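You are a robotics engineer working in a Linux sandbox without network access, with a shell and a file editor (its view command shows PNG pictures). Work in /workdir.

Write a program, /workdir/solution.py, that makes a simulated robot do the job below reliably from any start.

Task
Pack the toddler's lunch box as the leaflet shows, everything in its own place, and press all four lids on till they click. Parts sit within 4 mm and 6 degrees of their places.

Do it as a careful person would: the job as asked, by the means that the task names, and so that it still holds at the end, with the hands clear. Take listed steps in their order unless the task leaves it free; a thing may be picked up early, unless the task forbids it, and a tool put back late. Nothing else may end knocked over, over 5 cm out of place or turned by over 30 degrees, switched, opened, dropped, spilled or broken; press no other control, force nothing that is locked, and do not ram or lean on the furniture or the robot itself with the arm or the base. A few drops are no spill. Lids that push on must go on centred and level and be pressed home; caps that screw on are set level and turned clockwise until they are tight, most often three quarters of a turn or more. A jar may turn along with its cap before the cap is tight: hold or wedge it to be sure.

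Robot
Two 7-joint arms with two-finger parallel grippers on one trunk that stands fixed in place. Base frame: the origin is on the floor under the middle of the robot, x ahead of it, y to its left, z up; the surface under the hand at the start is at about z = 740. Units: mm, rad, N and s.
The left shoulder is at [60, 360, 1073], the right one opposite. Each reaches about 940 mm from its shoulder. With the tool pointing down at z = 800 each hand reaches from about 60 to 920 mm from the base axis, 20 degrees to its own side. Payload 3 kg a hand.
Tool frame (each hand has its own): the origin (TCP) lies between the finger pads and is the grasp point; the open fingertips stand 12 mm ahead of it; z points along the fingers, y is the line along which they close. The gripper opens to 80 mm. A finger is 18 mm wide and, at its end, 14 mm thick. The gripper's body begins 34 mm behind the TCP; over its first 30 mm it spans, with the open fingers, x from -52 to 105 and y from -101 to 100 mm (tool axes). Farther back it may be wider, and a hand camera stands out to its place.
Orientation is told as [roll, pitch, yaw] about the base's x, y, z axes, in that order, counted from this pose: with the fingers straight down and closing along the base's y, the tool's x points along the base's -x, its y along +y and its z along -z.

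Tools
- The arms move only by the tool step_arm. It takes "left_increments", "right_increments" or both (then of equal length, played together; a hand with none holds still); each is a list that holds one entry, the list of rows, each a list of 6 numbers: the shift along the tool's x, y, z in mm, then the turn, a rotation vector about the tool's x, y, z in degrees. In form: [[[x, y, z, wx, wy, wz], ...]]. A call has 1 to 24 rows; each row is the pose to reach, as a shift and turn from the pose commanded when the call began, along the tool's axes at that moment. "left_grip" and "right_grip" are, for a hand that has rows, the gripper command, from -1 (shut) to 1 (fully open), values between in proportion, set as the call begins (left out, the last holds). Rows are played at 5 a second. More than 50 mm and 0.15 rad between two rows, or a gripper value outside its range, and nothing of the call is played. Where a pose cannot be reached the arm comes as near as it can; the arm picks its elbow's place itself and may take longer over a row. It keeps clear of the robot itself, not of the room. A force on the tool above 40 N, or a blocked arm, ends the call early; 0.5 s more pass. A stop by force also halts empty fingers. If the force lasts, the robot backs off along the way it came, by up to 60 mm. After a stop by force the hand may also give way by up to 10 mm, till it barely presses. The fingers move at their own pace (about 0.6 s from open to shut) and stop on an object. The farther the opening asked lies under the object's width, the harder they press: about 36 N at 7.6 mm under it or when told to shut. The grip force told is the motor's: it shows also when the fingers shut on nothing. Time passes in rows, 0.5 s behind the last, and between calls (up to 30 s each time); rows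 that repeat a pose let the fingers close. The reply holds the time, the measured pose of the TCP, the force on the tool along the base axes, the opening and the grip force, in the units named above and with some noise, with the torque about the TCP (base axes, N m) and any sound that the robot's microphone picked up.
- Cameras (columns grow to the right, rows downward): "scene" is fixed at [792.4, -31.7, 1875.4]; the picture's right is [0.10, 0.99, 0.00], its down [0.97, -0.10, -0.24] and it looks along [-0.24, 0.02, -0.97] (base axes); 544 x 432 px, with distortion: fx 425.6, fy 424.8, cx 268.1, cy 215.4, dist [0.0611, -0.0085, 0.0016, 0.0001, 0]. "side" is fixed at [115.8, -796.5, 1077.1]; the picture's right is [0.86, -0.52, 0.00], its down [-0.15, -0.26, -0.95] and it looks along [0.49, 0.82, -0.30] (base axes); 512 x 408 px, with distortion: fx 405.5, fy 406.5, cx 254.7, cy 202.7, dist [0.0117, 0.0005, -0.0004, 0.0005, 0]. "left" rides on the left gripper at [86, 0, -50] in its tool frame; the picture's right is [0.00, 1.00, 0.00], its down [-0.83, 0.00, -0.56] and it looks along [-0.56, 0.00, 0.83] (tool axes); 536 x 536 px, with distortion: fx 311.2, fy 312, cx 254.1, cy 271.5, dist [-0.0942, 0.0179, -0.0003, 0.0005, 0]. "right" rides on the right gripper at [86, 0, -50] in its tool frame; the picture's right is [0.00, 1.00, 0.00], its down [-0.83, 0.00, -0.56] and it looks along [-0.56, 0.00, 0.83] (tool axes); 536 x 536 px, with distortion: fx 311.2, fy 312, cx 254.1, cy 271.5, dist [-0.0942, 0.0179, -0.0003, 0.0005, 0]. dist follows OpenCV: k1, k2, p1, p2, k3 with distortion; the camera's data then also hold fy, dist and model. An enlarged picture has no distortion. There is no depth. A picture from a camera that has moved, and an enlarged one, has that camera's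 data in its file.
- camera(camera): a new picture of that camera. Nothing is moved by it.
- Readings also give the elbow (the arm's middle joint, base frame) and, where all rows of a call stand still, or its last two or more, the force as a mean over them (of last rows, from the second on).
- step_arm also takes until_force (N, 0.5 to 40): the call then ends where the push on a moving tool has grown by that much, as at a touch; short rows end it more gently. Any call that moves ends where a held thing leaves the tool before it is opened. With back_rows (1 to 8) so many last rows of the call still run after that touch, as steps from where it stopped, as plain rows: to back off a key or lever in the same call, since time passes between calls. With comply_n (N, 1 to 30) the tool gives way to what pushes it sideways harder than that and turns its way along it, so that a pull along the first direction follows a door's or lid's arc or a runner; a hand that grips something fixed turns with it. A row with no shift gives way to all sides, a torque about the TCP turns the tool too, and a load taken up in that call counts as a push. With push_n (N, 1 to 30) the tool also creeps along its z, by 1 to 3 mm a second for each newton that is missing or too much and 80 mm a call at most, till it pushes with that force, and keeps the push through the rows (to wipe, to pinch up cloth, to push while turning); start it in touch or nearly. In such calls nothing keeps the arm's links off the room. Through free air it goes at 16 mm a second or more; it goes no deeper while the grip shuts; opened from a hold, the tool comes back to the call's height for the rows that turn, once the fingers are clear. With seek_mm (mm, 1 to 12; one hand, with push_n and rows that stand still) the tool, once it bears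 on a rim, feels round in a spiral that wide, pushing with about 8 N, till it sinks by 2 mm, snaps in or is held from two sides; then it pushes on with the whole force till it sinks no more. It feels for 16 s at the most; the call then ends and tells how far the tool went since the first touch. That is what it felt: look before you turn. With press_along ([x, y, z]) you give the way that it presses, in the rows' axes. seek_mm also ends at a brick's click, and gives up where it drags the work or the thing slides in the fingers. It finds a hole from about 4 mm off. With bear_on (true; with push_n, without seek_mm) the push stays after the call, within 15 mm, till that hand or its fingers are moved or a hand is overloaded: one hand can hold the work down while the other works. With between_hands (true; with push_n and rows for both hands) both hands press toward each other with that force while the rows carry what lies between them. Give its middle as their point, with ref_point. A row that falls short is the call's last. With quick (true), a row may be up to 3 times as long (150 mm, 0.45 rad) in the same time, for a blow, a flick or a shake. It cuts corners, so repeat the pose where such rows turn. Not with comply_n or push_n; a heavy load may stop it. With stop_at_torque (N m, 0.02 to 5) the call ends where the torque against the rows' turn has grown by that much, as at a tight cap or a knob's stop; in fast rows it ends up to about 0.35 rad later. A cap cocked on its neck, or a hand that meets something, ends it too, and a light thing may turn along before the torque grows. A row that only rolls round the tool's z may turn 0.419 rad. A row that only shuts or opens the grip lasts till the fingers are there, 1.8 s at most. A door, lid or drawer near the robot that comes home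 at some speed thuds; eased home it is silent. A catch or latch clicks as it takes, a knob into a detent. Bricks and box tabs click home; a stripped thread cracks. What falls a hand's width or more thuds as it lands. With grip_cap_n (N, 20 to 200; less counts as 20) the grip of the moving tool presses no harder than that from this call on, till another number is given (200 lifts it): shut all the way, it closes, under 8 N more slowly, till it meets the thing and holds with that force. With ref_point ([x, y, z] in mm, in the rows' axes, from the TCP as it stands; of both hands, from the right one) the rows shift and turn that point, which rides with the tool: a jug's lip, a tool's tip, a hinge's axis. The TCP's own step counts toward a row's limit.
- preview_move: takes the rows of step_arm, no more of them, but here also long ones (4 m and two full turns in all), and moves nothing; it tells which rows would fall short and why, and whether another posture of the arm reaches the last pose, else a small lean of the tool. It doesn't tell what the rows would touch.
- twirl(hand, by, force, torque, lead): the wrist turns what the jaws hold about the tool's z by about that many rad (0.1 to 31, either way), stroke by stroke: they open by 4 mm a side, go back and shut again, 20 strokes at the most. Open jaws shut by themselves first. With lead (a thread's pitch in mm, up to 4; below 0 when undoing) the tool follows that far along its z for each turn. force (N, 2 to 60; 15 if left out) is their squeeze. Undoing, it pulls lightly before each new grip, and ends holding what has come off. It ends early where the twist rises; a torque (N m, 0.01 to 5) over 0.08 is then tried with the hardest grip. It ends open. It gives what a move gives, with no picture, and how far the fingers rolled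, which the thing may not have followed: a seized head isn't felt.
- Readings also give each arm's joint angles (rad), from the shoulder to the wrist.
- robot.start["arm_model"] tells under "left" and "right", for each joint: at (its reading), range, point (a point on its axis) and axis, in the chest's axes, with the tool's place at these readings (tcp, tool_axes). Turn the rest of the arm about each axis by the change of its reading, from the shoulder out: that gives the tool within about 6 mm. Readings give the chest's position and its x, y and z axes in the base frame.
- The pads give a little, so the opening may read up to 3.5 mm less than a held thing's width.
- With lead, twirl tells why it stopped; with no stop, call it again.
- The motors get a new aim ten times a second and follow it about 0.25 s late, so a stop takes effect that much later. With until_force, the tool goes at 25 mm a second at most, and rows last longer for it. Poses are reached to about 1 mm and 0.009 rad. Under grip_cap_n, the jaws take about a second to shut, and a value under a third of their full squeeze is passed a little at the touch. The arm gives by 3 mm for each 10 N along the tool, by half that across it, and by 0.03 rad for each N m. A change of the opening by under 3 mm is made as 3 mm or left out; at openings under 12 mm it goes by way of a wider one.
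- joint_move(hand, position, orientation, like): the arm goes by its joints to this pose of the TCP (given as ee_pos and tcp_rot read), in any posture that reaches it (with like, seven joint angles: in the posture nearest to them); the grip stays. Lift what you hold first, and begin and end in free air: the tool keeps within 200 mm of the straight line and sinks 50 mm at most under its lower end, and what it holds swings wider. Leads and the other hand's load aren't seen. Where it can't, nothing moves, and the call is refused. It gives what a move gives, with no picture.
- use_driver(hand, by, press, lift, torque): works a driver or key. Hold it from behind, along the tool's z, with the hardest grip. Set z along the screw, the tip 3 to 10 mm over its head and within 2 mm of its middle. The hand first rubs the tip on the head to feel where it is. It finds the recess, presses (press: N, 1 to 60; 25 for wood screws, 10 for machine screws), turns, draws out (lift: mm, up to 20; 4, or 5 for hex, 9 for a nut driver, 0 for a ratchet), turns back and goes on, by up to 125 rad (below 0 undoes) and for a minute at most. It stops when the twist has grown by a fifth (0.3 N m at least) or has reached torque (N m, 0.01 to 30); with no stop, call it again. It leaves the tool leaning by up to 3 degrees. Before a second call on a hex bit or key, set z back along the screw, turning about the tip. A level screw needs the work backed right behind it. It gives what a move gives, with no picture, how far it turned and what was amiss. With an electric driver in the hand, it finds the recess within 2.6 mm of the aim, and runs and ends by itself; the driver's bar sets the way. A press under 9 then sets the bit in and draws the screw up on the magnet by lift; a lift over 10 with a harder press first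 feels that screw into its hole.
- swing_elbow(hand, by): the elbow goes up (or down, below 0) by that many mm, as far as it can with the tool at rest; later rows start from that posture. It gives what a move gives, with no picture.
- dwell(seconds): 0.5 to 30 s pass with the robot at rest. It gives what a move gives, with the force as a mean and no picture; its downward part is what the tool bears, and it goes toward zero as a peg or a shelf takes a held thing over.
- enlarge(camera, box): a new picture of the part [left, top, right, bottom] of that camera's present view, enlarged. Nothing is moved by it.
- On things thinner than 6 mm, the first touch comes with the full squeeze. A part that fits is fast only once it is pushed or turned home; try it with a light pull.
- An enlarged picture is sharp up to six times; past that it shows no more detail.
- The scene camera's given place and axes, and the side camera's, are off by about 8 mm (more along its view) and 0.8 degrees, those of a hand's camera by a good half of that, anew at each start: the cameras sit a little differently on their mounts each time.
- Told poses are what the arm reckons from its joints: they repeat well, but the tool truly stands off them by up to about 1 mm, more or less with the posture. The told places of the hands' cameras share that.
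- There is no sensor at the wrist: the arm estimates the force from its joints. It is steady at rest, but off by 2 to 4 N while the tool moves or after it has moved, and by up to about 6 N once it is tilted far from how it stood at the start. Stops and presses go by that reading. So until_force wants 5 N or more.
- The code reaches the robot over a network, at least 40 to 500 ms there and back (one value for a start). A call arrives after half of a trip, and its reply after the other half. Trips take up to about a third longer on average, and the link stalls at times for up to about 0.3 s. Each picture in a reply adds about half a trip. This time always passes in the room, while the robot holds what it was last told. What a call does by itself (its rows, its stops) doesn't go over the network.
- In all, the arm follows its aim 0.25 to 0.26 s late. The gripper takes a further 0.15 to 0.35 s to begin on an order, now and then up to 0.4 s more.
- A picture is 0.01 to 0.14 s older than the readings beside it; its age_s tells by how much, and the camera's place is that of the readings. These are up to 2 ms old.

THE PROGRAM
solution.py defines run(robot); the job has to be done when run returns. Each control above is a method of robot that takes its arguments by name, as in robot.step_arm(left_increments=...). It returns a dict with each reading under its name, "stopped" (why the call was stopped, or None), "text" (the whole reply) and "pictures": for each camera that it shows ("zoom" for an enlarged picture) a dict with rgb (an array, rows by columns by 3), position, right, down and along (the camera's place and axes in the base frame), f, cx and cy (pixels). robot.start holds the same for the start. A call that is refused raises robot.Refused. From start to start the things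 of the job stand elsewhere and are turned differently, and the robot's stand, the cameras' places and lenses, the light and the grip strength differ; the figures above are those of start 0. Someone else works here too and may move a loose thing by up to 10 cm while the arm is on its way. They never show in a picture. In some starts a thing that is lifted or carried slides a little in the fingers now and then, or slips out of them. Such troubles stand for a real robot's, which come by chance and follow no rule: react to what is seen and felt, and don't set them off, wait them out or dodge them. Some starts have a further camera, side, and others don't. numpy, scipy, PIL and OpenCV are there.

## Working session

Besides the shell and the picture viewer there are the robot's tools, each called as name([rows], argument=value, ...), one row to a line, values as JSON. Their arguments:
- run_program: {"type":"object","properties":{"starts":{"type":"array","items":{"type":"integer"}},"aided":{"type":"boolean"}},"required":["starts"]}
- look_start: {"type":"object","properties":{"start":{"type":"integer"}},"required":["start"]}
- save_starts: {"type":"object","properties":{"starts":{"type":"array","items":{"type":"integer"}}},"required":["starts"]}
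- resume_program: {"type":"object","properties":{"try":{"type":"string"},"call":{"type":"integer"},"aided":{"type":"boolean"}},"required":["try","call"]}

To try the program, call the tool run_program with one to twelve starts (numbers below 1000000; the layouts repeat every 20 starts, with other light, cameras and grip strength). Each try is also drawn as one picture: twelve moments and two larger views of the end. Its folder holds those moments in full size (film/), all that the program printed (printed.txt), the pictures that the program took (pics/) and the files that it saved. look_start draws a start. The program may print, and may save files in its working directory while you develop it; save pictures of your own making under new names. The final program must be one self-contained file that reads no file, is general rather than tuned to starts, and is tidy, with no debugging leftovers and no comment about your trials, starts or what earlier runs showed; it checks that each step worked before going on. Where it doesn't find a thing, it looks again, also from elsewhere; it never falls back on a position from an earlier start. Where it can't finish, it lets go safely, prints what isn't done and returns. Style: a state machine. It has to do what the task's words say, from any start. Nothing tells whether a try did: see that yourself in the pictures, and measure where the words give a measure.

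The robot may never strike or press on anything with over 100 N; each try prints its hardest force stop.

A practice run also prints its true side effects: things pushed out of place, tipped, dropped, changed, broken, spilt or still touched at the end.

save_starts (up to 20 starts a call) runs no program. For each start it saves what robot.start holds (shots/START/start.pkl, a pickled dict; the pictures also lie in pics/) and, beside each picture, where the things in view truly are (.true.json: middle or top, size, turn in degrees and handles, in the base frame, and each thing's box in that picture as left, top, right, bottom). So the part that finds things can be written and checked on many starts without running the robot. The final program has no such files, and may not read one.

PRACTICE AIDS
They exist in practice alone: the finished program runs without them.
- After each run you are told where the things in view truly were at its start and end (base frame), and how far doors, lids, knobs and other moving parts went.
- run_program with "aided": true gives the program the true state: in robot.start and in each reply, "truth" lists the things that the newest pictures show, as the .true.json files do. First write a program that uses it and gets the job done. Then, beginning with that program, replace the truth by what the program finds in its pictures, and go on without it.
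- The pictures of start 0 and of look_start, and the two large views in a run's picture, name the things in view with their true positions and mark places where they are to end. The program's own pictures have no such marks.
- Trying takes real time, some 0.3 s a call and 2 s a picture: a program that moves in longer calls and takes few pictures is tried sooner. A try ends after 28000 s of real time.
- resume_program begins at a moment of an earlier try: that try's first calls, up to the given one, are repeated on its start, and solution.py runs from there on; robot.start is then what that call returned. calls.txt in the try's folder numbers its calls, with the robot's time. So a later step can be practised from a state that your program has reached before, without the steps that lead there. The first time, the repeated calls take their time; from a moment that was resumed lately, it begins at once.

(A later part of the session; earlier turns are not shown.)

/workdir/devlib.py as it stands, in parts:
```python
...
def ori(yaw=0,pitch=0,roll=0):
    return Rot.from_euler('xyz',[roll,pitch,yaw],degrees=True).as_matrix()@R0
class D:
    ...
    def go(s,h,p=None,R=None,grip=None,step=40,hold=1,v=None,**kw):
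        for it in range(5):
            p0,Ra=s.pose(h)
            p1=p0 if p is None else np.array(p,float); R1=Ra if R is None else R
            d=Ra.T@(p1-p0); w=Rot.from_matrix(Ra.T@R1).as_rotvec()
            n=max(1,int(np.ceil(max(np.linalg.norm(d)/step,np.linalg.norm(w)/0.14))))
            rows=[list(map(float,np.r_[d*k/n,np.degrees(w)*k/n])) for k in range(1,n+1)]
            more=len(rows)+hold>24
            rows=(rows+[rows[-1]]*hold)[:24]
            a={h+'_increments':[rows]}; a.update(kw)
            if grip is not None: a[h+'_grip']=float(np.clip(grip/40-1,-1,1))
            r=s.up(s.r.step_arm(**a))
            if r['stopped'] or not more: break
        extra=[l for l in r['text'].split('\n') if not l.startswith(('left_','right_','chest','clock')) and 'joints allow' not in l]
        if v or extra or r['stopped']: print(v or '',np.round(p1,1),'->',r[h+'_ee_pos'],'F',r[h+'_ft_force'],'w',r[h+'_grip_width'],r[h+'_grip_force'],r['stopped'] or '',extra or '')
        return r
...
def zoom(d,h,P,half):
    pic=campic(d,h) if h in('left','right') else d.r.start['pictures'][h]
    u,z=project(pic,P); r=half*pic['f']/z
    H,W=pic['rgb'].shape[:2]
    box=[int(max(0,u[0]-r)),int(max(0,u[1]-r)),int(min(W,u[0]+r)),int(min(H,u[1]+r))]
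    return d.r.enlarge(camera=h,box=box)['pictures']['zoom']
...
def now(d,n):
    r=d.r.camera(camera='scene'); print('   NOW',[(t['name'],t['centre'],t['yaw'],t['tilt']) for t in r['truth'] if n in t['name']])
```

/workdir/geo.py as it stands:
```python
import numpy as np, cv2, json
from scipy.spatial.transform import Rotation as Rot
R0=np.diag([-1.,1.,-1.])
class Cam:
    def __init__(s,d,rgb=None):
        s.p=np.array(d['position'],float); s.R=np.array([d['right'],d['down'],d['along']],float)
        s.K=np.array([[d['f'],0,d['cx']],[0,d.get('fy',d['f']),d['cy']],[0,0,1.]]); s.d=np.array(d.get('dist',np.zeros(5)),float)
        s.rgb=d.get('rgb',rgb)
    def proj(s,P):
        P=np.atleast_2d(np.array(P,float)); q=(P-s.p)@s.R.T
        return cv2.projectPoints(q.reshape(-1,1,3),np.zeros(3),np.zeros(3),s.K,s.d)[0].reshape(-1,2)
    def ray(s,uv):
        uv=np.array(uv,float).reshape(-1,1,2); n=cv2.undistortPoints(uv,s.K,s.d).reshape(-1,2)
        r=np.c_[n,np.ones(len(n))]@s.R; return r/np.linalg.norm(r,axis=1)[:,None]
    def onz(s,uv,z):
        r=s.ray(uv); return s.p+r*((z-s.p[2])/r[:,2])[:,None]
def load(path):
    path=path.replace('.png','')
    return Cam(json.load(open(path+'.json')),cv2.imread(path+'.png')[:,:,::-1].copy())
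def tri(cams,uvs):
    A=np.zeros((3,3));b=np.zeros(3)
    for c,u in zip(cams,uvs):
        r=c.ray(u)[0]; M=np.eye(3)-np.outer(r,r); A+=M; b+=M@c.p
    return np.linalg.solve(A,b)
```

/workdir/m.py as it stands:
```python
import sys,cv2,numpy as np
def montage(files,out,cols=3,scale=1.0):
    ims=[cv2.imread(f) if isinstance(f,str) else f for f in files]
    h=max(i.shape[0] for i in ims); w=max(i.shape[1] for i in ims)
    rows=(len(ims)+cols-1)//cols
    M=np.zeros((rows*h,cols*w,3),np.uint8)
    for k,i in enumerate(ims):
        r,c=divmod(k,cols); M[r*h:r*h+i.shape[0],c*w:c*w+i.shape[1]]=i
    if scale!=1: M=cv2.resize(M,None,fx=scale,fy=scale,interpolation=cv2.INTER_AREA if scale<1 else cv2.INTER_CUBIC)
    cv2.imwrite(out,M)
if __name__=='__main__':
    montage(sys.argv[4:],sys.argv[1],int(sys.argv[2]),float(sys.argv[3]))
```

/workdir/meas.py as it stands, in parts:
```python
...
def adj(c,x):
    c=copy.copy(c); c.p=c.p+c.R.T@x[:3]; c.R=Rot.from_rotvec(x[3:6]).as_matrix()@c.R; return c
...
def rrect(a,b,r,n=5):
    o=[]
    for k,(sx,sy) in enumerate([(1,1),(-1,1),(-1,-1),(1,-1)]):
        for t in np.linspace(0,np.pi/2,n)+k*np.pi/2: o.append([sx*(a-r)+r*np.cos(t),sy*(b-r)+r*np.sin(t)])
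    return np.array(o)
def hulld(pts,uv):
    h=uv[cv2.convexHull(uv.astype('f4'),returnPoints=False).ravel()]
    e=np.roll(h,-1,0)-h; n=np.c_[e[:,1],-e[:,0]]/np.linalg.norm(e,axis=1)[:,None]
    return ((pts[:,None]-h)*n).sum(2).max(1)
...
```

```bash
cd /workdir; head -22 runs/007_start0/printed.txt | cut -c1-200; python3 -c "
from m import *; import glob
f=sorted(glob.glob('runs/007_start0/pics/*zoom.png')); g=sorted(glob.glob('runs/007_start0/pics/*left.png'))[1:3]+sorted(glob.glob('runs/007_start0/pics/*right.png'))[-2:]; print(f,g)
montage(f+g,'a.png',4,.9)
"
```

```text
down [792. 333. 778.] -> [792.3, 333.7, 778.0] F [1.0, -0.5, -0.9] w 22.3 0.0  
grip [792.3 333.7 778. ] -> [792.3, 333.5, 778.1] F [0.9, -0.5, -0.8] w 3.3 36.0  
up [792. 333. 850.] -> [792.4, 332.9, 850.3] F [1.1, -1.6, -2.2] w 3.3 35.5  
over [627.   64.5 820. ] -> [627.0, 64.5, 820.1] F [0.7, -0.4, -1.6] w 3.3 36.2  
insert [627.   64.5 772. ] -> [628.2, 63.9, 775.9] F [-0.3, 1.2, 8.3] w 3.3 36.2  
open [628.2  63.9 775.9] -> [628.3, 63.9, 775.9] F [1.3, -0.3, 2.1] w 20.2 0.1  
   NOW [('long divider', [628.0, 63.0, 762.0], -90.0, 0)]
down [756. 332. 778.] -> [755.7, 331.8, 778.5] F [1.1, -0.6, 0.9] w 20.2 0.1  
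grip [755.7 331.8 778.5] -> [755.7, 331.6, 778.4] F [1.2, -0.2, 0.5] w 3.8 35.7  
up [756. 332. 850.] -> [756.3, 332.1, 849.9] F [2.1, -0.2, -2.5] w 3.8 35.3  
over [627.  30. 820.] -> [626.5, 30.8, 819.8] F [1.0, -0.8, -1.3] w 3.8 35.9  
insert [627.  30. 772.] -> [628.3, 29.6, 792.4] F [0.7, 0.0, -1.3] w 3.8 35.9 stopped in row 8 (left hand): the force on the tool changed by as much as was asked; the commanded pose now lies on the ro
open [628.3  29.6 792.4] -> [627.4, 30.7, 792.5] F [0.7, -1.2, -0.2] w 19.6 0.2  
   NOW [('short divider', [720.0, 332.0, 764.0], -90.0, 0), ('short divider', [628.0, 30.0, 762.0], 180.0, 0)]
down [720. 332. 778.] -> [720.1, 331.6, 778.3] F [0.3, -0.7, -0.5] w 22.6 0.0  
grip [720.1 331.6 778.3] -> [720.1, 331.6, 778.3] F [0.3, -0.6, -0.5] w 3.8 35.5  
up [720. 332. 850.] -> [719.9, 331.4, 849.8] F [1.5, -0.3, -3.3] w 3.8 36.2  
over [627.  99. 820.] -> [627.4, 99.9, 819.6] F [0.0, 0.0, -1.3] w 3.8 35.8  
insert [627.  99. 772.] -> [628.1, 98.4, 792.4] F [0.1, 0.6, 0.6] w 3.8 36.3 stopped in row 9 (left hand): the force on the tool changed by as much as was asked; the commanded pose now lies on the row
open [628.1  98.4 792.4] -> [627.1, 98.5, 792.5] F [0.6, 0.6, -0.5] w 19.6 0.0  
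   NOW [('short divider', [628.0, 98.0, 762.0], -180.0, 0), ('short divider', [628.0, 30.0, 762.0], -180.0, 0)]
down [ 623. -435.  782.] -> [622.6, -435.7, 782.5] F [0.5, 0.3, -0.2] w 70.0 0.1  
['runs/007_start0/pics/002_zoom.png', 'runs/007_start0/pics/003_zoom.png', 'runs/007_start0/pics/006_zoom.png', 'runs/007_start0/pics/007_zoom.png'] ['runs/007_start0/pics/017_left.png', 'runs/007_start0/pics/031_left.png', 'runs/007_start0/pics/085_right.png', 'runs/007_start0/pics/091_right.png']
```

View /workdir/a.png

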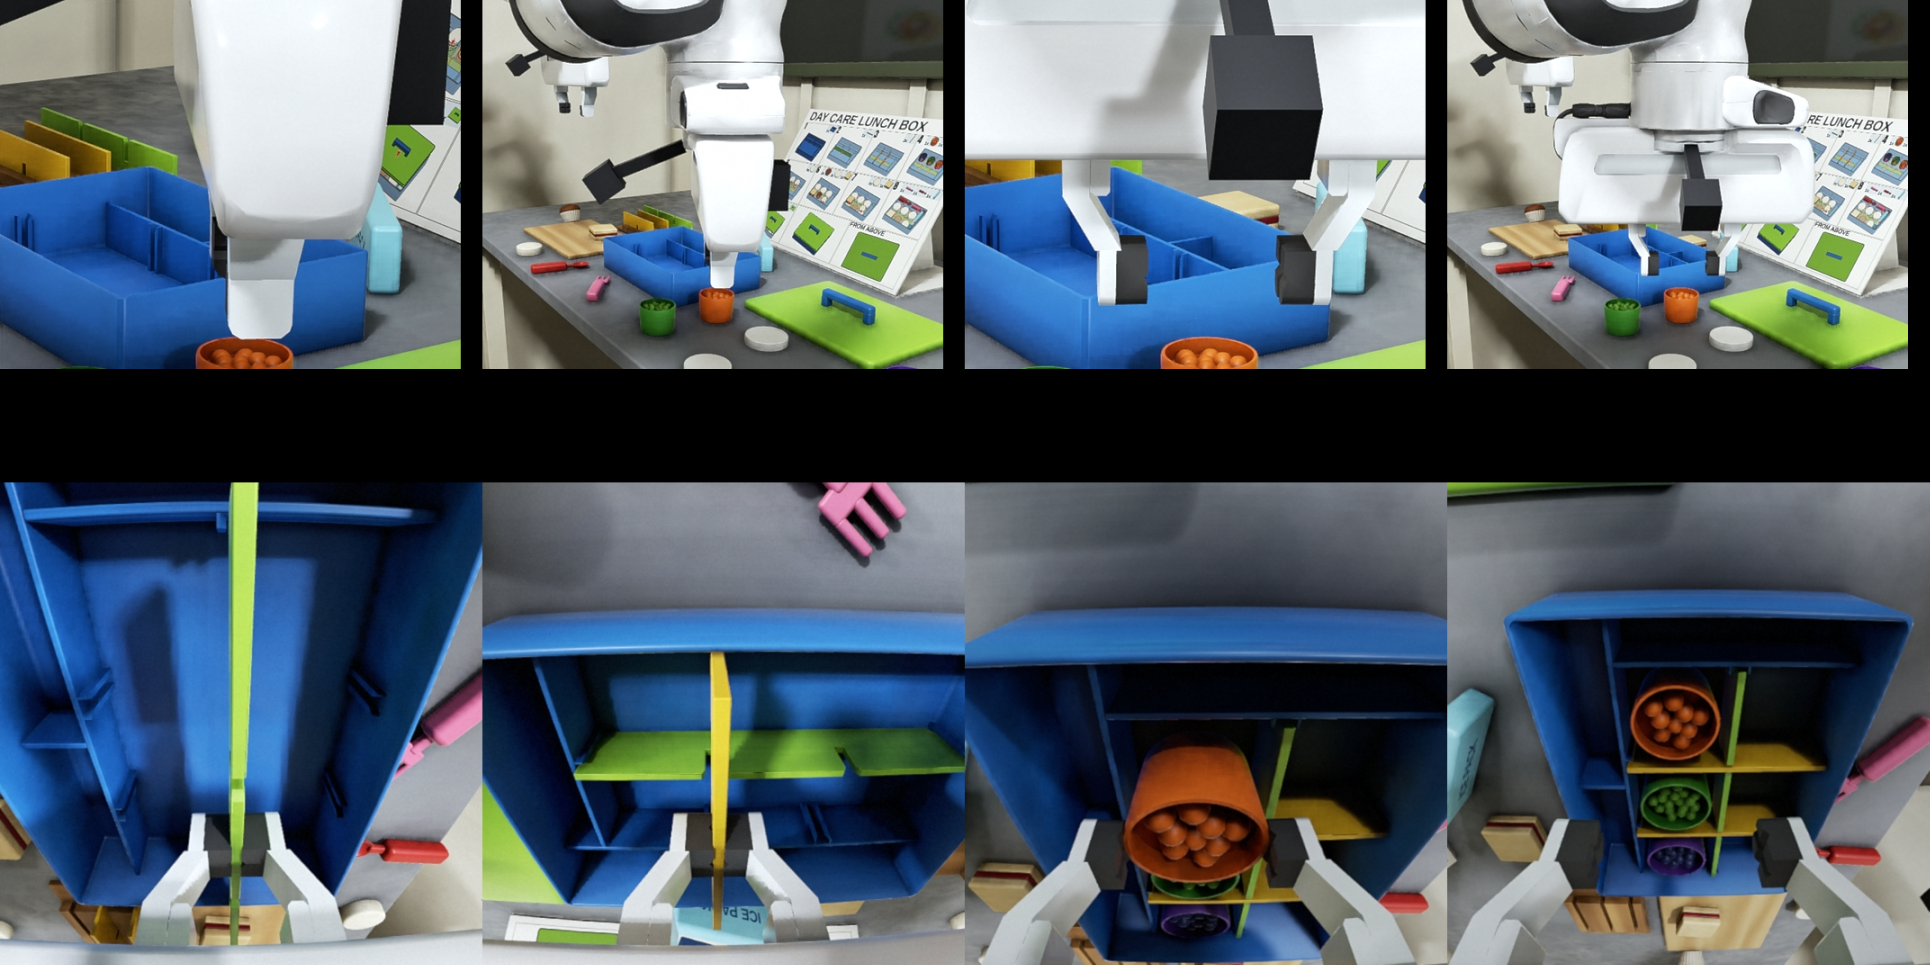

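```bash
cd /workdir; cat > meas2.py <<'E'
from meas import *
P6='runs/006_start0/pics/'
cs=[adj(load(P6+n),x) for n in ['000_right','005_zoom','006_zoom']]
off=np.array([x[6],x[7],x[9]])
def green(rgb):
    f=cv2.GaussianBlur(rgb,(0,0),.7).astype(float); return (f[...,1]-f[...,2])/(f[...,1]+f[...,2]+10)
co=[]
for c in cs[:2]:
    m=(green(c.rgb)>.2).astype('u1'); m=cv2.morphologyEx(m,cv2.MORPH_OPEN,np.ones((3,3)))
    k=max(cv2.findContours(m,cv2.RETR_EXTERNAL,cv2.CHAIN_APPROX_NONE)[0],key=cv2.contourArea)[:,0].astype(float)
    co.append(k[(k.min(1)>3)&(k.max(1)<532)][::3])
def mod(y):
    q=rrect(y[3],y[4],6); a=y[2]; q=q@np.array([[np.cos(a),np.sin(a)],[-np.sin(a),np.cos(a)]])+y[:2]
    return np.r_[np.c_[q,np.full(len(q),740)],np.c_[q,np.full(len(q),740+y[5])]]+off
r=least_squares(lambda y:np.concatenate([hulld(k,c.proj(mod(y)))+.5 for c,k in zip(cs,co)]),[750,-250,0,90,122,12],loss='cauchy'); print(np.round(r.x,3),np.percentile(abs(r.fun),[50,90]))
for u0,u1 in [((270,347),((1016-858)/.8,228/.8)),((333,347),((1164-858)/.8,228/.8))]:
    print(tri(cs[:2],[u0,u1])-off)
print(cs[0].onz([[297,154],[315,254],[133,183]],748)-off)
sd=load('runs/007_start0/pics/007_zoom')
cv2.imwrite('a.png',cv2.resize(sd.rgb[250:410,300:512,::-1],None,fx=4,fy=4,interpolation=cv2.INTER_CUBIC))
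E
python3 meas2.py
```

```text
[-1.0151 -1.5885 -3.5929  0.0055 -0.0038 -0.0116  1.0406  0.3735 -0.0044
  2.1566] [0.66313371 1.1971449  1.59579849]
[ 7.47890e+02 -2.39671e+02 -7.00000e-03  9.39390e+01  1.24928e+02
  8.74900e+00] [0.42940077 1.6657396 ]
[ 732.17871634 -284.56338953  778.81393168]
[ 735.98680914 -197.18285956  777.96684856]
[[ 489.16558593 -260.82679449  745.8434252 ]
 [ 606.69082192 -230.98916034  745.8434252 ]
 [ 516.28945878 -432.11321     745.8434252 ]]
```

```bash
cd /workdir; sed -i "s/and 'joints allow' not in l\]/and 'joints allow' not in l and not l.startswith('stopped')]/; s/r\['stopped'\] or '',extra/(r['stopped'] or '')[:60],extra/" devlib.py; cat devlib.py > solution.py; cat >> solution.py <<'E'
def run(robot):
    d=D(robot)
    B=np.array([645.5,50])
    h='right'
    for c,v_,err in [((518,-432),83.5,0),((489,-261),14.5,0),((607,-231),-54.5,0)]:
        d.go(h,[c[0],c[1],850],ori(90),grip=76)
        d.go(h,[c[0],c[1],757],ori(90),step=20)
        d.go(h,grip=50,hold=4,v='grip')
        d.go(h,[c[0],c[1],860],ori(90),step=20)
        x,y=B[0]+15.5,B[1]+v_+err
        d.go(h,[x,y,860],ori(90))
        d.go(h,[x,y,810],ori(90)); robot.camera(camera=h)
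        d.go(h,[x,y,785],ori(90),step=3,until_force=6,v='insert')
        d.go(h,grip=63,hold=2)
        d.go(h,[x,y,830],ori(90)); robot.camera(camera=h)
        d.go(h,grip=0,hold=2)
        d.go(h,[x,y,785],ori(90),step=3,until_force=6,v='touch')
        d.go(h,push_n=15,hold=8,v='press15')
        d.go(h,push_n=28,hold=8,v='press28')
        d.go(h,[x,y,860],ori(90))
    now(d,'pot')
    d.go(h,[500,-400,950],ori(0),grip=80)
    h='left'
    for c,yaw,top,uv,zr in [((634,326),-11,772,(-51.5,83.5),809),((474,323),0,756,(-51.5,-54.5),793),((820,151),1,762,(-51.5,83.5),809)]:
        d.go(h,[c[0],c[1],850],ori(yaw),grip=72)
        d.go(h,[c[0],c[1],top+3],ori(yaw),step=20)
        d.go(h,grip=46,hold=4,v='grip')
        d.go(h,[c[0],c[1],860],ori(yaw),step=20)
        x,y=B+uv
        d.go(h,[x,y,860],ori(0))
        d.go(h,[x,y,zr],ori(0),step=10,v='over'); robot.camera(camera=h)
        d.go(h,grip=57,hold=2)
        d.go(h,[x,y,860],ori(0))
    for c,yaw,top,uv,zr,w in [((485-20*np.cos(.19),190+20*np.sin(.19)),-11,756,(66.5,58.75+20),809,16),((498-20*np.cos(.94),59-20*np.sin(.94)),54-180,756,(66.5,-58.75+20),809,16),((828,42),57-180,786,(-18,-103),809,20)]:
        d.go(h,[c[0],c[1],850],ori(yaw),grip=40)
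        d.go(h,[c[0],c[1],top+3],ori(yaw),step=20)
        d.go(h,grip=w-6,hold=4,v='grip')
        d.go(h,[c[0],c[1],870],ori(yaw),step=20)
        x,y=B+uv; py=0 if w==20 else (-90 if yaw>-90 else -90)
        if yaw==54-180: py=-270+360 if 0 else 90
        d.go(h,[x,y,870],ori(py/2+yaw/2))
        d.go(h,[x,y,870],ori(py))
        d.go(h,[x,y,zr],ori(py),step=10,v='over'); robot.camera(camera=h)
        d.go(h,grip=w+7,hold=2)
        d.go(h,[x,y,870],ori(py))
    d.go(h,[500,400,950],ori(0),grip=80)
    zoom(d,'scene',[645,50,770],150)
    h='right'
    d.go(h,[745,-240,850],ori(90),grip=60)
    d.go(h,[745,-240,775],ori(90),step=20)
    d.go(h,grip=0,hold=4,v='grip')
    d.go(h,[745,-240,870],ori(90),step=20,v='up')
    d.go(h,[B[0],B[1],870],ori(90)); robot.camera(camera=h); zoom(d,'side',[645,50,800],150)
    d.go(h,[B[0],B[1],810],ori(90),step=4,until_force=8,v='touch'); zoom(d,'side',[645,50,800],150)
    d.go(h,push_n=15,hold=8,v='press15')
    d.go(h,push_n=30,hold=12,v='press30'); zoom(d,'side',[645,50,800],150)
    d.go(h,grip=40,hold=2)
    d.go(h,[B[0],B[1],900],ori(90))
E
```

```text
(no output)
```

resume_program(try="007_start0", call=75, aided=true)

```text
start 0: the program crashed; ended at 303 s after 108 calls; force stops 0; side effects: none; picture: runs/008_start0/film.png
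truly, at the start (base frame, mm): lunch box middle [645.0, 50.0, 768.0], turned -90.0 degrees; long divider middle [792.0, 333.0, 764.0], turned -90.0 degrees; short divider middle [720.0, 332.0, 764.0], turned -90.0 degrees; short divider middle [756.0, 332.0, 764.0], turned -90.0 degrees; purple snack pot middle [623.0, -435.0, 759.0], turned -27.0 degrees; green snack pot middle [502.0, -125.0, 759.0], turned -134.0 degrees; orange snack pot middle [596.0, -131.0, 759.0], turned 84.0 degrees; sandwich square middle [634.0, 326.0, 761.0], turned 79.0 degrees; rice cake middle [474.0, 323.0, 748.0], turned 4.0 degrees; sandwich square middle [820.0, 151.0, 751.0], turned -89.0 degrees; rice cake middle [937.0, 374.0, 748.0], turned -171.0 degrees; mini muffin middle [636.0, 508.0, 765.0], turned 100.0 degrees; ice pack middle [828.0, 42.0, 763.0], turned 57.0 degrees; chunky spoon middle [485.0, 190.0, 748.0], turned -11.0 degrees; chunky fork middle [498.0, 59.0, 748.0], turned 54.0 degrees; snack pot lid middle [518.0, -432.0, 745.0], turned -78.0 degrees
truly, at the end (base frame, mm): lunch box middle [647.0, 49.0, 768.0], turned -90.0 degrees; long divider middle [629.0, 64.0, 762.0], turned -90.0 degrees; short divider middle [629.0, 98.0, 762.0], turned -180.0 degrees; short divider middle [629.0, 30.0, 762.0], turned -180.0 degrees; purple snack pot middle [662.0, 133.0, 763.0], turned -27.0 degrees; green snack pot middle [662.0, 63.0, 763.0], turned -133.0 degrees; orange snack pot middle [662.0, -6.0, 763.0], turned 84.0 degrees; sandwich square middle [594.0, 133.0, 755.0], turned 91.0 degrees; rice cake middle [595.0, -6.0, 752.0], turned 4.0 degrees; sandwich square middle [594.0, 132.0, 777.0], turned -90.0 degrees; rice cake middle [937.0, 374.0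, 748.0], turned -171.0 degrees; mini muffin middle [636.0, 508.0, 765.0], turned 100.0 degrees; ice pack middle [828.0, 42.0, 763.0], turned 57.0 degrees; chunky spoon middle [713.0, 108.0, 752.0], turned -90.0 degrees; chunky fork middle [712.0, -8.0, 752.0], turned -90.0 degrees; snack pot lid middle [662.0, 133.0, 782.0], turned -77.0 degrees
('purple snack pot', [661.0, 134.0, 763.0], -28.0, 0), ('green snack pot', [661.0, 63.0, 763.0], -133.0, 0), ('orange snack pot', [661.0, -5.0, 763.0], 84.0, 0), ('snack pot lid', [662.0, 134.0, 782.0], -78.0, 0)]
grip [634.6 326.3 775.2] -> [634.6, 326.2, 775.3] F [-1.5, -0.1, -0.5] w 48.4 9.9  
over [594.  133.5 809. ] -> [594.3, 134.0, 809.5] F [0.0, -0.3, -1.4] w 48.4 9.5  
grip [474.1 322.9 758.7] -> [474.1, 322.9, 758.7] F [0.5, -0.7, 0.8] w 45.1 1.4 stopped in row 2 (left hand): the held thing left the tool;  
over [594.   -4.5 793. ] -> [594.2, -4.7, 793.7] F [0.9, 1.2, -0.1] w 45.1 2.1  
grip [819.7 150.5 764.4] -> [819.8, 150.5, 764.4] F [0.6, -1.0, -1.7] w 48.4 10.0  
over [594.  133.5 809. ] -> [593.9, 133.0, 808.9] F [1.5, 1.2, 0.5] w 48.4 9.8  
grip [465.5 194.4 758.8] -> [465.5, 194.4, 758.8] F [1.2, 0.7, -1.5] w 17.2 24.2  
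over [712.  128.8 809. ] -> [712.1, 128.7, 808.6] F [1.2, -1.1, -0.6] w 17.2 24.7  
grip [487.2  42.  761.3] -> [487.3, 42.0, 760.8] F [1.5, 1.1, 2.7] w 17.2 25.0  
over [712.   11.2 809. ] -> [712.1, 11.9, 808.7] F [0.8, -0.9, -0.4] w 17.2 25.2  
 [828.  42. 850.] -> [734.3, 17.9, 865.9] F [0.9, 0.9, -1.9] w 40.4 0.0  ['left hand out of reach, approached as far as the arm can: row 4 (row 4: joint 7 at its end (1 is at the shoulder); short by 2.0 mm and 0.052 rad)']
 [828.  42. 789.] -> [733.2, 16.4, 865.5] F [0.0, -1.1, -1.6] w 40.4 0.2  ['left hand out of reach, approached as far as the arm can: row 1 (row 1: joint 7 at its end (1 is at the shoulder); short by 8.0 mm and 0.14 rad)']
grip [733.2  16.4 865.5] -> [734.3, 16.6, 865.4] F [0.7, 0.9, -1.8] w 14.2 0.0  
 [828.  42. 870.] -> [734.3, 16.6, 865.4] F [0.7, 0.9, -1.8] w 14.2 0.1  ['left hand out of reach, approached as far as the arm can: row 1 (row 1: joint 7 at its end (1 is at the shoulder); short by 7.0 mm and 0.14 rad)']
over [627.5 -53.  809. ] -> [627.2, -53.3, 809.2] F [0.8, 0.4, 0.0] w 14.2 0.0  
Traceback (most recent call last):
  File "solution.py", line 105, in run
    zoom(d,'scene',[645,50,770],150)
    ~~~~^^^^^^^^^^^^^^^^^^^^^^^^^^^^
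  File "solution.py", line 45, in zoom
    pic=campic(d,h) if h in('left','right') else d.r.start['pictures'][h]
                                                 ~~~~~~~~~~~~~~~~~~~~~^^^
KeyError: 'scene'
```

```bash
cd /workdir; head -24 runs/008_start0/printed.txt | cut -c1-220; ls runs/008_start0/pics | grep png | tr '\n' ' '; tail -25 runs/008_start0/calls.txt | tr '\n' ';'; wc -l runs/008_start0/calls.txt
```

```text
grip [ 517.3 -431.8  756.6] -> [517.3, -431.7, 756.6] F [0.4, 0.9, 0.8] w 55.2 22.0  
insert [661.  133.5 785. ] -> [661.2, 133.8, 792.7] F [-0.8, 2.4, 2.0] w 55.2 21.7 stopped in row 8 (right hand): the force on the tool changed 
touch [661.  133.5 785. ] -> [661.3, 133.9, 799.5] F [0.1, 0.3, 1.6] w 0.0 25.6 stopped in row 13 (right hand): the force on the tool change ['heard: snap']
press15 [661.3 133.9 799.5] -> [662.2, 134.4, 799.1] F [-1.6, -1.5, 15.0] w 0.0 26.3  
press28 [662.2 134.4 799.1] -> [663.6, 135.8, 798.9] F [-4.9, -3.9, 27.1] w 0.0 25.8  
grip [ 489.8 -260.2  757.6] -> [489.8, -260.5, 757.6] F [-0.1, 1.9, -0.9] w 55.5 21.1  
insert [661.   64.5 785. ] -> [661.6, 65.2, 793.8] F [0.2, 2.3, 0.6] w 55.4 22.0 stopped in row 8 (right hand): the force on the tool changed 
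touch [661.   64.5 785. ] -> [661.5, 64.4, 799.4] F [0.8, 2.0, 1.8] w 0.0 28.4 stopped in row 13 (right hand): the force on the tool change 
press15 [661.5  64.4 799.4] -> [662.2, 65.1, 798.9] F [-2.1, 0.6, 14.4] w 0.0 28.0  
press28 [662.2  65.1 798.9] -> [663.7, 66.2, 797.8] F [-4.1, -1.6, 28.2] w 0.0 27.7  ['heard: snap']
grip [ 609.5 -230.4  763.6] -> [609.9, -228.6, 764.0] F [1.0, 1.0, 12.7] w 50.4 1.0  
insert [661.   -4.5 785. ] -> [661.4, -4.4, 791.9] F [0.8, 0.6, 1.4] w 50.2 0.0 stopped in row 9 (right hand): the force on the tool changed 
touch [661.   -4.5 785. ] -> [660.7, -4.3, 793.9] F [-0.6, 1.2, 1.7] w 0.0 28.1 stopped in row 14 (right hand): the force on the tool change 
press15 [660.7  -4.3 793.9] -> [662.1, -3.8, 793.9] F [-3.0, -0.8, 15.3] w 0.0 27.9  
press28 [662.1  -3.8 793.9] -> [663.2, -3.0, 793.8] F [-6.1, -2.5, 28.5] w 0.0 28.0  
   NOW [('purple snack pot', [661.0, 134.0, 763.0], -28.0, 0), ('green snack pot', [661.0, 63.0, 763.0], -133.0, 0), ('orange snack pot', [661.0, -5.0, 763.0], 84.0, 0), ('snack pot lid', [662.0, 134.0, 782.0], -78.0, 0)
grip [634.6 326.3 775.2] -> [634.6, 326.2, 775.3] F [-1.5, -0.1, -0.5] w 48.4 9.9  
over [594.  133.5 809. ] -> [594.3, 134.0, 809.5] F [0.0, -0.3, -1.4] w 48.4 9.5  
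grip [474.1 322.9 758.7] -> [474.1, 322.9, 758.7] F [0.5, -0.7, 0.8] w 45.1 1.4 stopped in row 2 (left hand): the held thing left the tool;  
over [594.   -4.5 793. ] -> [594.2, -4.7, 793.7] F [0.9, 1.2, -0.1] w 45.1 2.1  
grip [819.7 150.5 764.4] -> [819.8, 150.5, 764.4] F [0.6, -1.0, -1.7] w 48.4 10.0  
over [594.  133.5 809. ] -> [593.9, 133.0, 808.9] F [1.5, 1.2, 0.5] w 48.4 9.8  
grip [465.5 194.4 758.8] -> [465.5, 194.4, 758.8] F [1.2, 0.7, -1.5] w 17.2 24.2  
over [712.  128.8 809. ] -> [712.1, 128.7, 808.6] F [1.2, -1.1, -0.6] w 17.2 24.7  
095_right.png 104_right.png 108_right.png 123_right.png 128_right.png 142_right.png 147_right.png 154_scene.png 163_left.png 173_left.png 183_left.png 194_left.png 205_left.png 217_left.png 159 257.4 s step_arm;160 257.5 s camera;161 258.9 s step_arm;162 260.0 s step_arm;163 262.2 s step_arm;164 263.9 s step_arm;165 265.9 s step_arm;166 267.9 s step_arm;167 271.4 s step_arm;168 275.0 s step_arm;169 277.3 s step_arm;170 277.4 s camera;171 279.0 s step_arm;172 280.2 s step_arm;173 282.5 s step_arm;174 284.0 s step_arm;175 285.9 s step_arm;176 286.7 s step_arm;177 292.1 s step_arm;178 294.4 s step_arm;179 296.6 s step_arm;180 296.7 s camera;181 298.3 s step_arm;182 299.4 s step_arm;183 302.6 s step_arm;183 runs/008_start0/calls.txt
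```

```bash
cd /workdir; cat devlib.py > solution.py; cat >> solution.py <<'E'
def run(robot):
    d=D(robot)
    B=np.array([647,49.3])
    def sz(): 
        robot.enlarge(camera='side',box=[195,160,345,260])
    h='left'
    d.go(h,[800,42,870],ori(57),grip=40)
    c,yaw=(828,42),57
    d.go(h,[c[0],c[1],850],ori(yaw,-8),grip=40)
    d.go(h,[c[0],c[1],850],ori(yaw),grip=40)
    d.go(h,[c[0],c[1],789],ori(yaw),step=20,v='down')
    d.go(h,grip=14,hold=4,v='grip')
    d.go(h,[c[0]-20,c[1],870],ori(yaw),step=20)
    x,y=B+(-18,-103)
    d.go(h,[x,y,870],ori(0))
    d.go(h,[x,y,809],ori(0),step=10,v='over',until_force=8)
    d.go(h,grip=27,hold=2)
    d.go(h,[x,y,870],ori(0))
    # muffin
    c=(636,512)
    d.go(h,[c[0],c[1],870],ori(-90),grip=76)
    d.go(h,[c[0],c[1],776],ori(-90),step=20,v='down')
    for w in (50,47,44): d.go(h,grip=w,hold=4,v='grip%d'%w)
    robot.camera(camera=h)
    d.go(h,[c[0],c[1],850],ori(-90),step=20,v='up'); robot.camera(camera=h)
    d.go(h,[480,400,850],ori(-90)); 
    d.go(h,[480,400,760],ori(-90),step=5,until_force=5,v='set'); d.go(h,grip=70,hold=2); now(d,'muffin')
    d.go(h,[480,400,778],ori(-90),step=5)
    for w in (50,47,44,0): d.go(h,grip=w,hold=4,v='grip%d'%w)
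    d.go(h,grip=70,hold=2); d.go(h,[480,400,850],ori(-90)); now(d,'muffin')
    # rice cake far away
    d.go(h,[600,374,900],ori(-180))
    R=Rot.from_euler('y',-35,degrees=True).as_matrix()@ori(-180)
    d.go(h,[880,374,830],R,v='far')
    d.go(h,[937,374,756],R,step=10,until_force=8,v='far')
    for w in (50,47,44,41): d.go(h,grip=w,hold=4,v='grip%d'%w)
    robot.camera(camera=h)
    d.go(h,[880,374,830],R,step=20,v='up'); robot.camera(camera=h)
    print(d.last['left_joint angles'])
    d.go(h,[740,470,830],R,v='near');print(d.last['left_joint angles'])
    d.go(h,[740,470,757],R,step=10,v='near');d.go(h,grip=70,hold=2);d.go(h,[740,470,850],R);now(d,'rice')
    d.go(h,[500,400,950],ori(-90),grip=80)
    h='right'
    d.go(h,[745,-240,850],ori(90),grip=60)
    d.go(h,[745,-240,775],ori(90),step=20)
    d.go(h,grip=0,hold=4,v='grip')
    d.go(h,[745,-240,870],ori(90),step=20,v='up')
    d.go(h,[B[0],B[1],870],ori(90)); robot.camera(camera=h); sz()
    d.go(h,[B[0],B[1],810],ori(90),step=4,until_force=8,v='touch'); sz()
    d.go(h,push_n=15,hold=8,v='press15')
    d.go(h,push_n=30,hold=12,v='press30'); sz()
    d.go(h,grip=40,hold=2)
    d.go(h,[B[0],B[1],900],ori(90))
E
```

```text
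(no output)
```

resume_program(try="008_start0", call=172, aided=true)

```text
start 0: the program ran to its end; ended at 381 s after 60 calls; force stops 0; side effects: lunch muffin broken; picture: runs/009_start0/film.png
truly, at the start (base frame, mm): lunch box middle [645.0, 50.0, 768.0], turned -90.0 degrees; long divider middle [792.0, 333.0, 764.0], turned -90.0 degrees; short divider middle [720.0, 332.0, 764.0], turned -90.0 degrees; short divider middle [756.0, 332.0, 764.0], turned -90.0 degrees; purple snack pot middle [623.0, -435.0, 759.0], turned -27.0 degrees; green snack pot middle [502.0, -125.0, 759.0], turned -134.0 degrees; orange snack pot middle [596.0, -131.0, 759.0], turned 84.0 degrees; sandwich square middle [634.0, 326.0, 761.0], turned 79.0 degrees; rice cake middle [474.0, 323.0, 748.0], turned 4.0 degrees; sandwich square middle [820.0, 151.0, 751.0], turned -89.0 degrees; rice cake middle [937.0, 374.0, 748.0], turned -171.0 degrees; mini muffin middle [636.0, 508.0, 765.0], turned 100.0 degrees; ice pack middle [828.0, 42.0, 763.0], turned 57.0 degrees; chunky spoon middle [485.0, 190.0, 748.0], turned -11.0 degrees; chunky fork middle [498.0, 59.0, 748.0], turned 54.0 degrees; snack pot lid middle [518.0, -432.0, 745.0], turned -78.0 degrees
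truly, at the end (base frame, mm): lunch box middle [650.0, 51.0, 768.0], turned -90.0 degrees; long divider middle [631.0, 66.0, 762.0], turned -90.0 degrees; short divider middle [632.0, 100.0, 762.0], turned 180.0 degrees; short divider middle [631.0, 31.0, 762.0], turned 180.0 degrees; purple snack pot middle [664.0, 134.0, 763.0], turned -28.0 degrees; green snack pot middle [665.0, 64.0, 763.0], turned -134.0 degrees; orange snack pot middle [664.0, -5.0, 763.0], turned 83.0 degrees; sandwich square middle [598.0, 134.0, 755.0], turned 90.0 degrees; rice cake middle [473.0, 323.0, 748.0], turned 7.0 degrees; sandwich square middle [598.0, 135.0, 777.0], turned -90.0 degrees; rice cake middle [739.0, 470.0, 748.0], turned -171.0 degrees; mini muffin middle [480.0, 387.0, 760.0], turned 100.0 degrees; ice pack middle [828.0, 42.0, 763.0], turned 57.0 degrees; chunky spoon middle [715.0, 110.0, 752.0], turned -90.0 degrees; chunky fork middle [715.0, -6.0, 752.0], turned -89.0 degrees; snack pot lid middle [665.0, 134.0, 782.0], turned -78.0 degrees
0.6, -1.0] w 49.9 0.0  
grip47 [636.5 512.1 775.9] -> [636.5, 512.1, 775.8] F [0.0, -0.7, -1.0] w 47.1 0.3 stopped in row 5 (left hand): the held thing left the tool;  
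grip44 [636.5 512.1 775.8] -> [636.5, 512.1, 775.8] F [-0.1, -0.7, -0.9] w 43.6 1.7 stopped in row 3 (left hand): the held thing left the tool;  
up [636. 512. 850.] -> [635.9, 512.2, 850.3] F [-0.8, 0.2, -3.6] w 43.6 2.2  
set [480. 400. 760.] -> [479.8, 399.7, 775.1] F [1.3, -0.5, -2.4] w 43.6 2.2 stopped in row 18 (left hand): the force on the tool changed 
   NOW [('mini muffin', [480.0, 387.0, 760.0], 101.0, 0)]
grip50 [480.2 399.9 777.9] -> [480.1, 399.9, 777.9] F [0.0, -1.0, -4.6] w 49.6 0.1  
grip47 [480.1 399.9 777.9] -> [480.1, 399.9, 777.9] F [0.0, -1.1, -4.6] w 46.8 0.3  
grip44 [480.1 399.9 777.9] -> [480.1, 399.9, 777.9] F [-0.1, -1.0, -4.6] w 44.2 1.0  
grip0 [480.1 399.9 777.9] -> [480.1, 399.9, 777.8] F [0.0, -1.0, -4.5] w 17.2 32.0  
   NOW [('mini muffin', [480.0, 387.0, 760.0], 100.0, 0)]
far [880. 374. 830.] -> [879.1, 373.8, 830.3] F [0.5, -1.2, -1.7] w 69.6 0.1  
far [937. 374. 756.] -> [937.9, 374.7, 756.5] F [-0.1, -1.4, -2.0] w 69.6 0.0  
grip50 [937.9 374.7 756.5] -> [938.0, 374.7, 756.6] F [-0.1, -1.4, -2.0] w 49.6 0.1  
grip47 [938.  374.7 756.6] -> [938.0, 374.7, 756.6] F [-0.1, -1.4, -1.9] w 46.8 0.9 stopped in row 5 (left hand): the held thing left the tool;  
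grip44 [938.  374.7 756.6] -> [938.0, 374.7, 756.7] F [-0.2, -1.4, -1.8] w 44.2 2.1  
grip41 [938.  374.7 756.7] -> [937.9, 374.7, 756.6] F [-0.1, -1.4, -2.0] w 41.5 3.7  
up [880. 374. 830.] -> [879.6, 373.4, 829.9] F [-0.1, -1.0, -0.9] w 41.5 4.1  
[-0.248, 1.023, 0.248, 1.372, -0.642, 0.185, -2.724]
near [740. 470. 830.] -> [741.0, 471.1, 829.8] F [1.0, 0.1, -1.3] w 41.5 3.9  
[-0.442, 0.726, 0.162, 1.943, -0.794, -0.136, -2.679]
near [740. 470. 757.] -> [739.6, 469.9, 757.1] F [0.1, -1.0, -0.8] w 41.5 4.0  
   NOW [('rice cake', [473.0, 323.0, 748.0], 7.0, 0), ('rice cake', [739.0, 470.0, 748.0], -171.0, 0)]
grip [ 745.4 -239.5  775.9] -> [745.2, -239.7, 775.9] F [-0.2, 1.7, 0.7] w 13.7 35.9  
up [ 745. -240.  870.] -> [745.1, -240.5, 869.3] F [2.3, 1.7, -3.1] w 13.7 35.9  
touch [647.   49.3 810. ] -> [648.3, 49.4, 824.4] F [1.3, 2.2, -1.7] w 13.7 36.4 stopped in row 14 (right hand): the force on the tool change 
press15 [648.3  49.4 824.4] -> [648.7, 49.9, 824.2] F [-1.4, 0.1, 13.7] w 13.7 36.0  
press30 [648.7  49.9 824.2] -> [649.1, 50.5, 822.7] F [-6.6, -4.3, 28.7] w 13.7 35.9  ['heard: snap']
```

```bash
cd /workdir; head -9 runs/009_start0/printed.txt | cut -c1-250; ls runs/009_start0/pics | grep png | tr '\n' ' '; python3 -c "
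from m import *; import glob
g=sorted(glob.glob('runs/009_start0/pics/2*left.png'))+sorted(glob.glob('runs/009_start0/pics/2*right.png'))+sorted(glob.glob('runs/009_start0/pics/2*zoom.png'))
h=['runs/008_start0/pics/%s.png'%n for n in ['095_right','104_right','163_left','194_left']]
montage(h+g,'a.png',4,.8)
"
```

```text
 [828.  42. 850.] -> [803.6, 42.3, 866.0] F [1.1, -0.2, -2.0] w 40.4 0.1  ['left hand out of reach, approached as far as the arm can: row 1 (row 1: the arm is stretched; short by 29.0 mm and 0.105 rad)']
 [828.  42. 850.] -> [803.7, 42.4, 866.0] F [1.1, -0.2, -2.0] w 40.4 0.0  ['left hand out of reach, approached as far as the arm can: row 1 (row 1: the arm is stretched; short by 29.0 mm and 0.017 rad)']
down [828.  42. 789.] -> [804.2, 43.7, 857.9] F [1.5, 0.6, -0.3] w 40.4 0.0  ['left hand out of reach, approached as far as the arm can: row 1 (row 1: the arm is stretched; short by 9.0 mm and 0.0 rad)']
grip [804.2  43.7 857.9] -> [804.1, 43.6, 858.0] F [1.3, 0.6, -0.2] w 14.2 0.0  
 [808.  42. 870.] -> [804.8, 43.1, 861.4] F [1.6, -1.2, -1.0] w 14.2 0.0  ['left hand out of reach, approached as far as the arm can: row 1 (row 1: the arm is stretched; short by 10.0 mm and 0.017 rad)']
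over [629.  -53.7 809. ] -> [629.5, -54.2, 808.6] F [-0.9, 0.1, 0.2] w 14.2 0.0  
down [636. 512. 776.] -> [636.5, 512.1, 775.9] F [-0.7, -0.6, -1.0] w 75.9 0.0  
grip50 [636.5 512.1 775.9] -> [636.5, 512.1, 775.9] F [-0.6, -0.6, -1.0] w 49.9 0.0  
grip47 [636.5 512.1 775.9] -> [636.5, 512.1, 775.8] F [0.0, -0.7, -1.0] w 47.1 0.3 stopped in row 5 (left hand): the held thing left the tool;  
228_left.png 230_left.png 234_scene.png 242_scene.png 250_left.png 253_left.png 258_scene.png 265_right.png 266_zoom.png 268_zoom.png 272_zoom.png 
```

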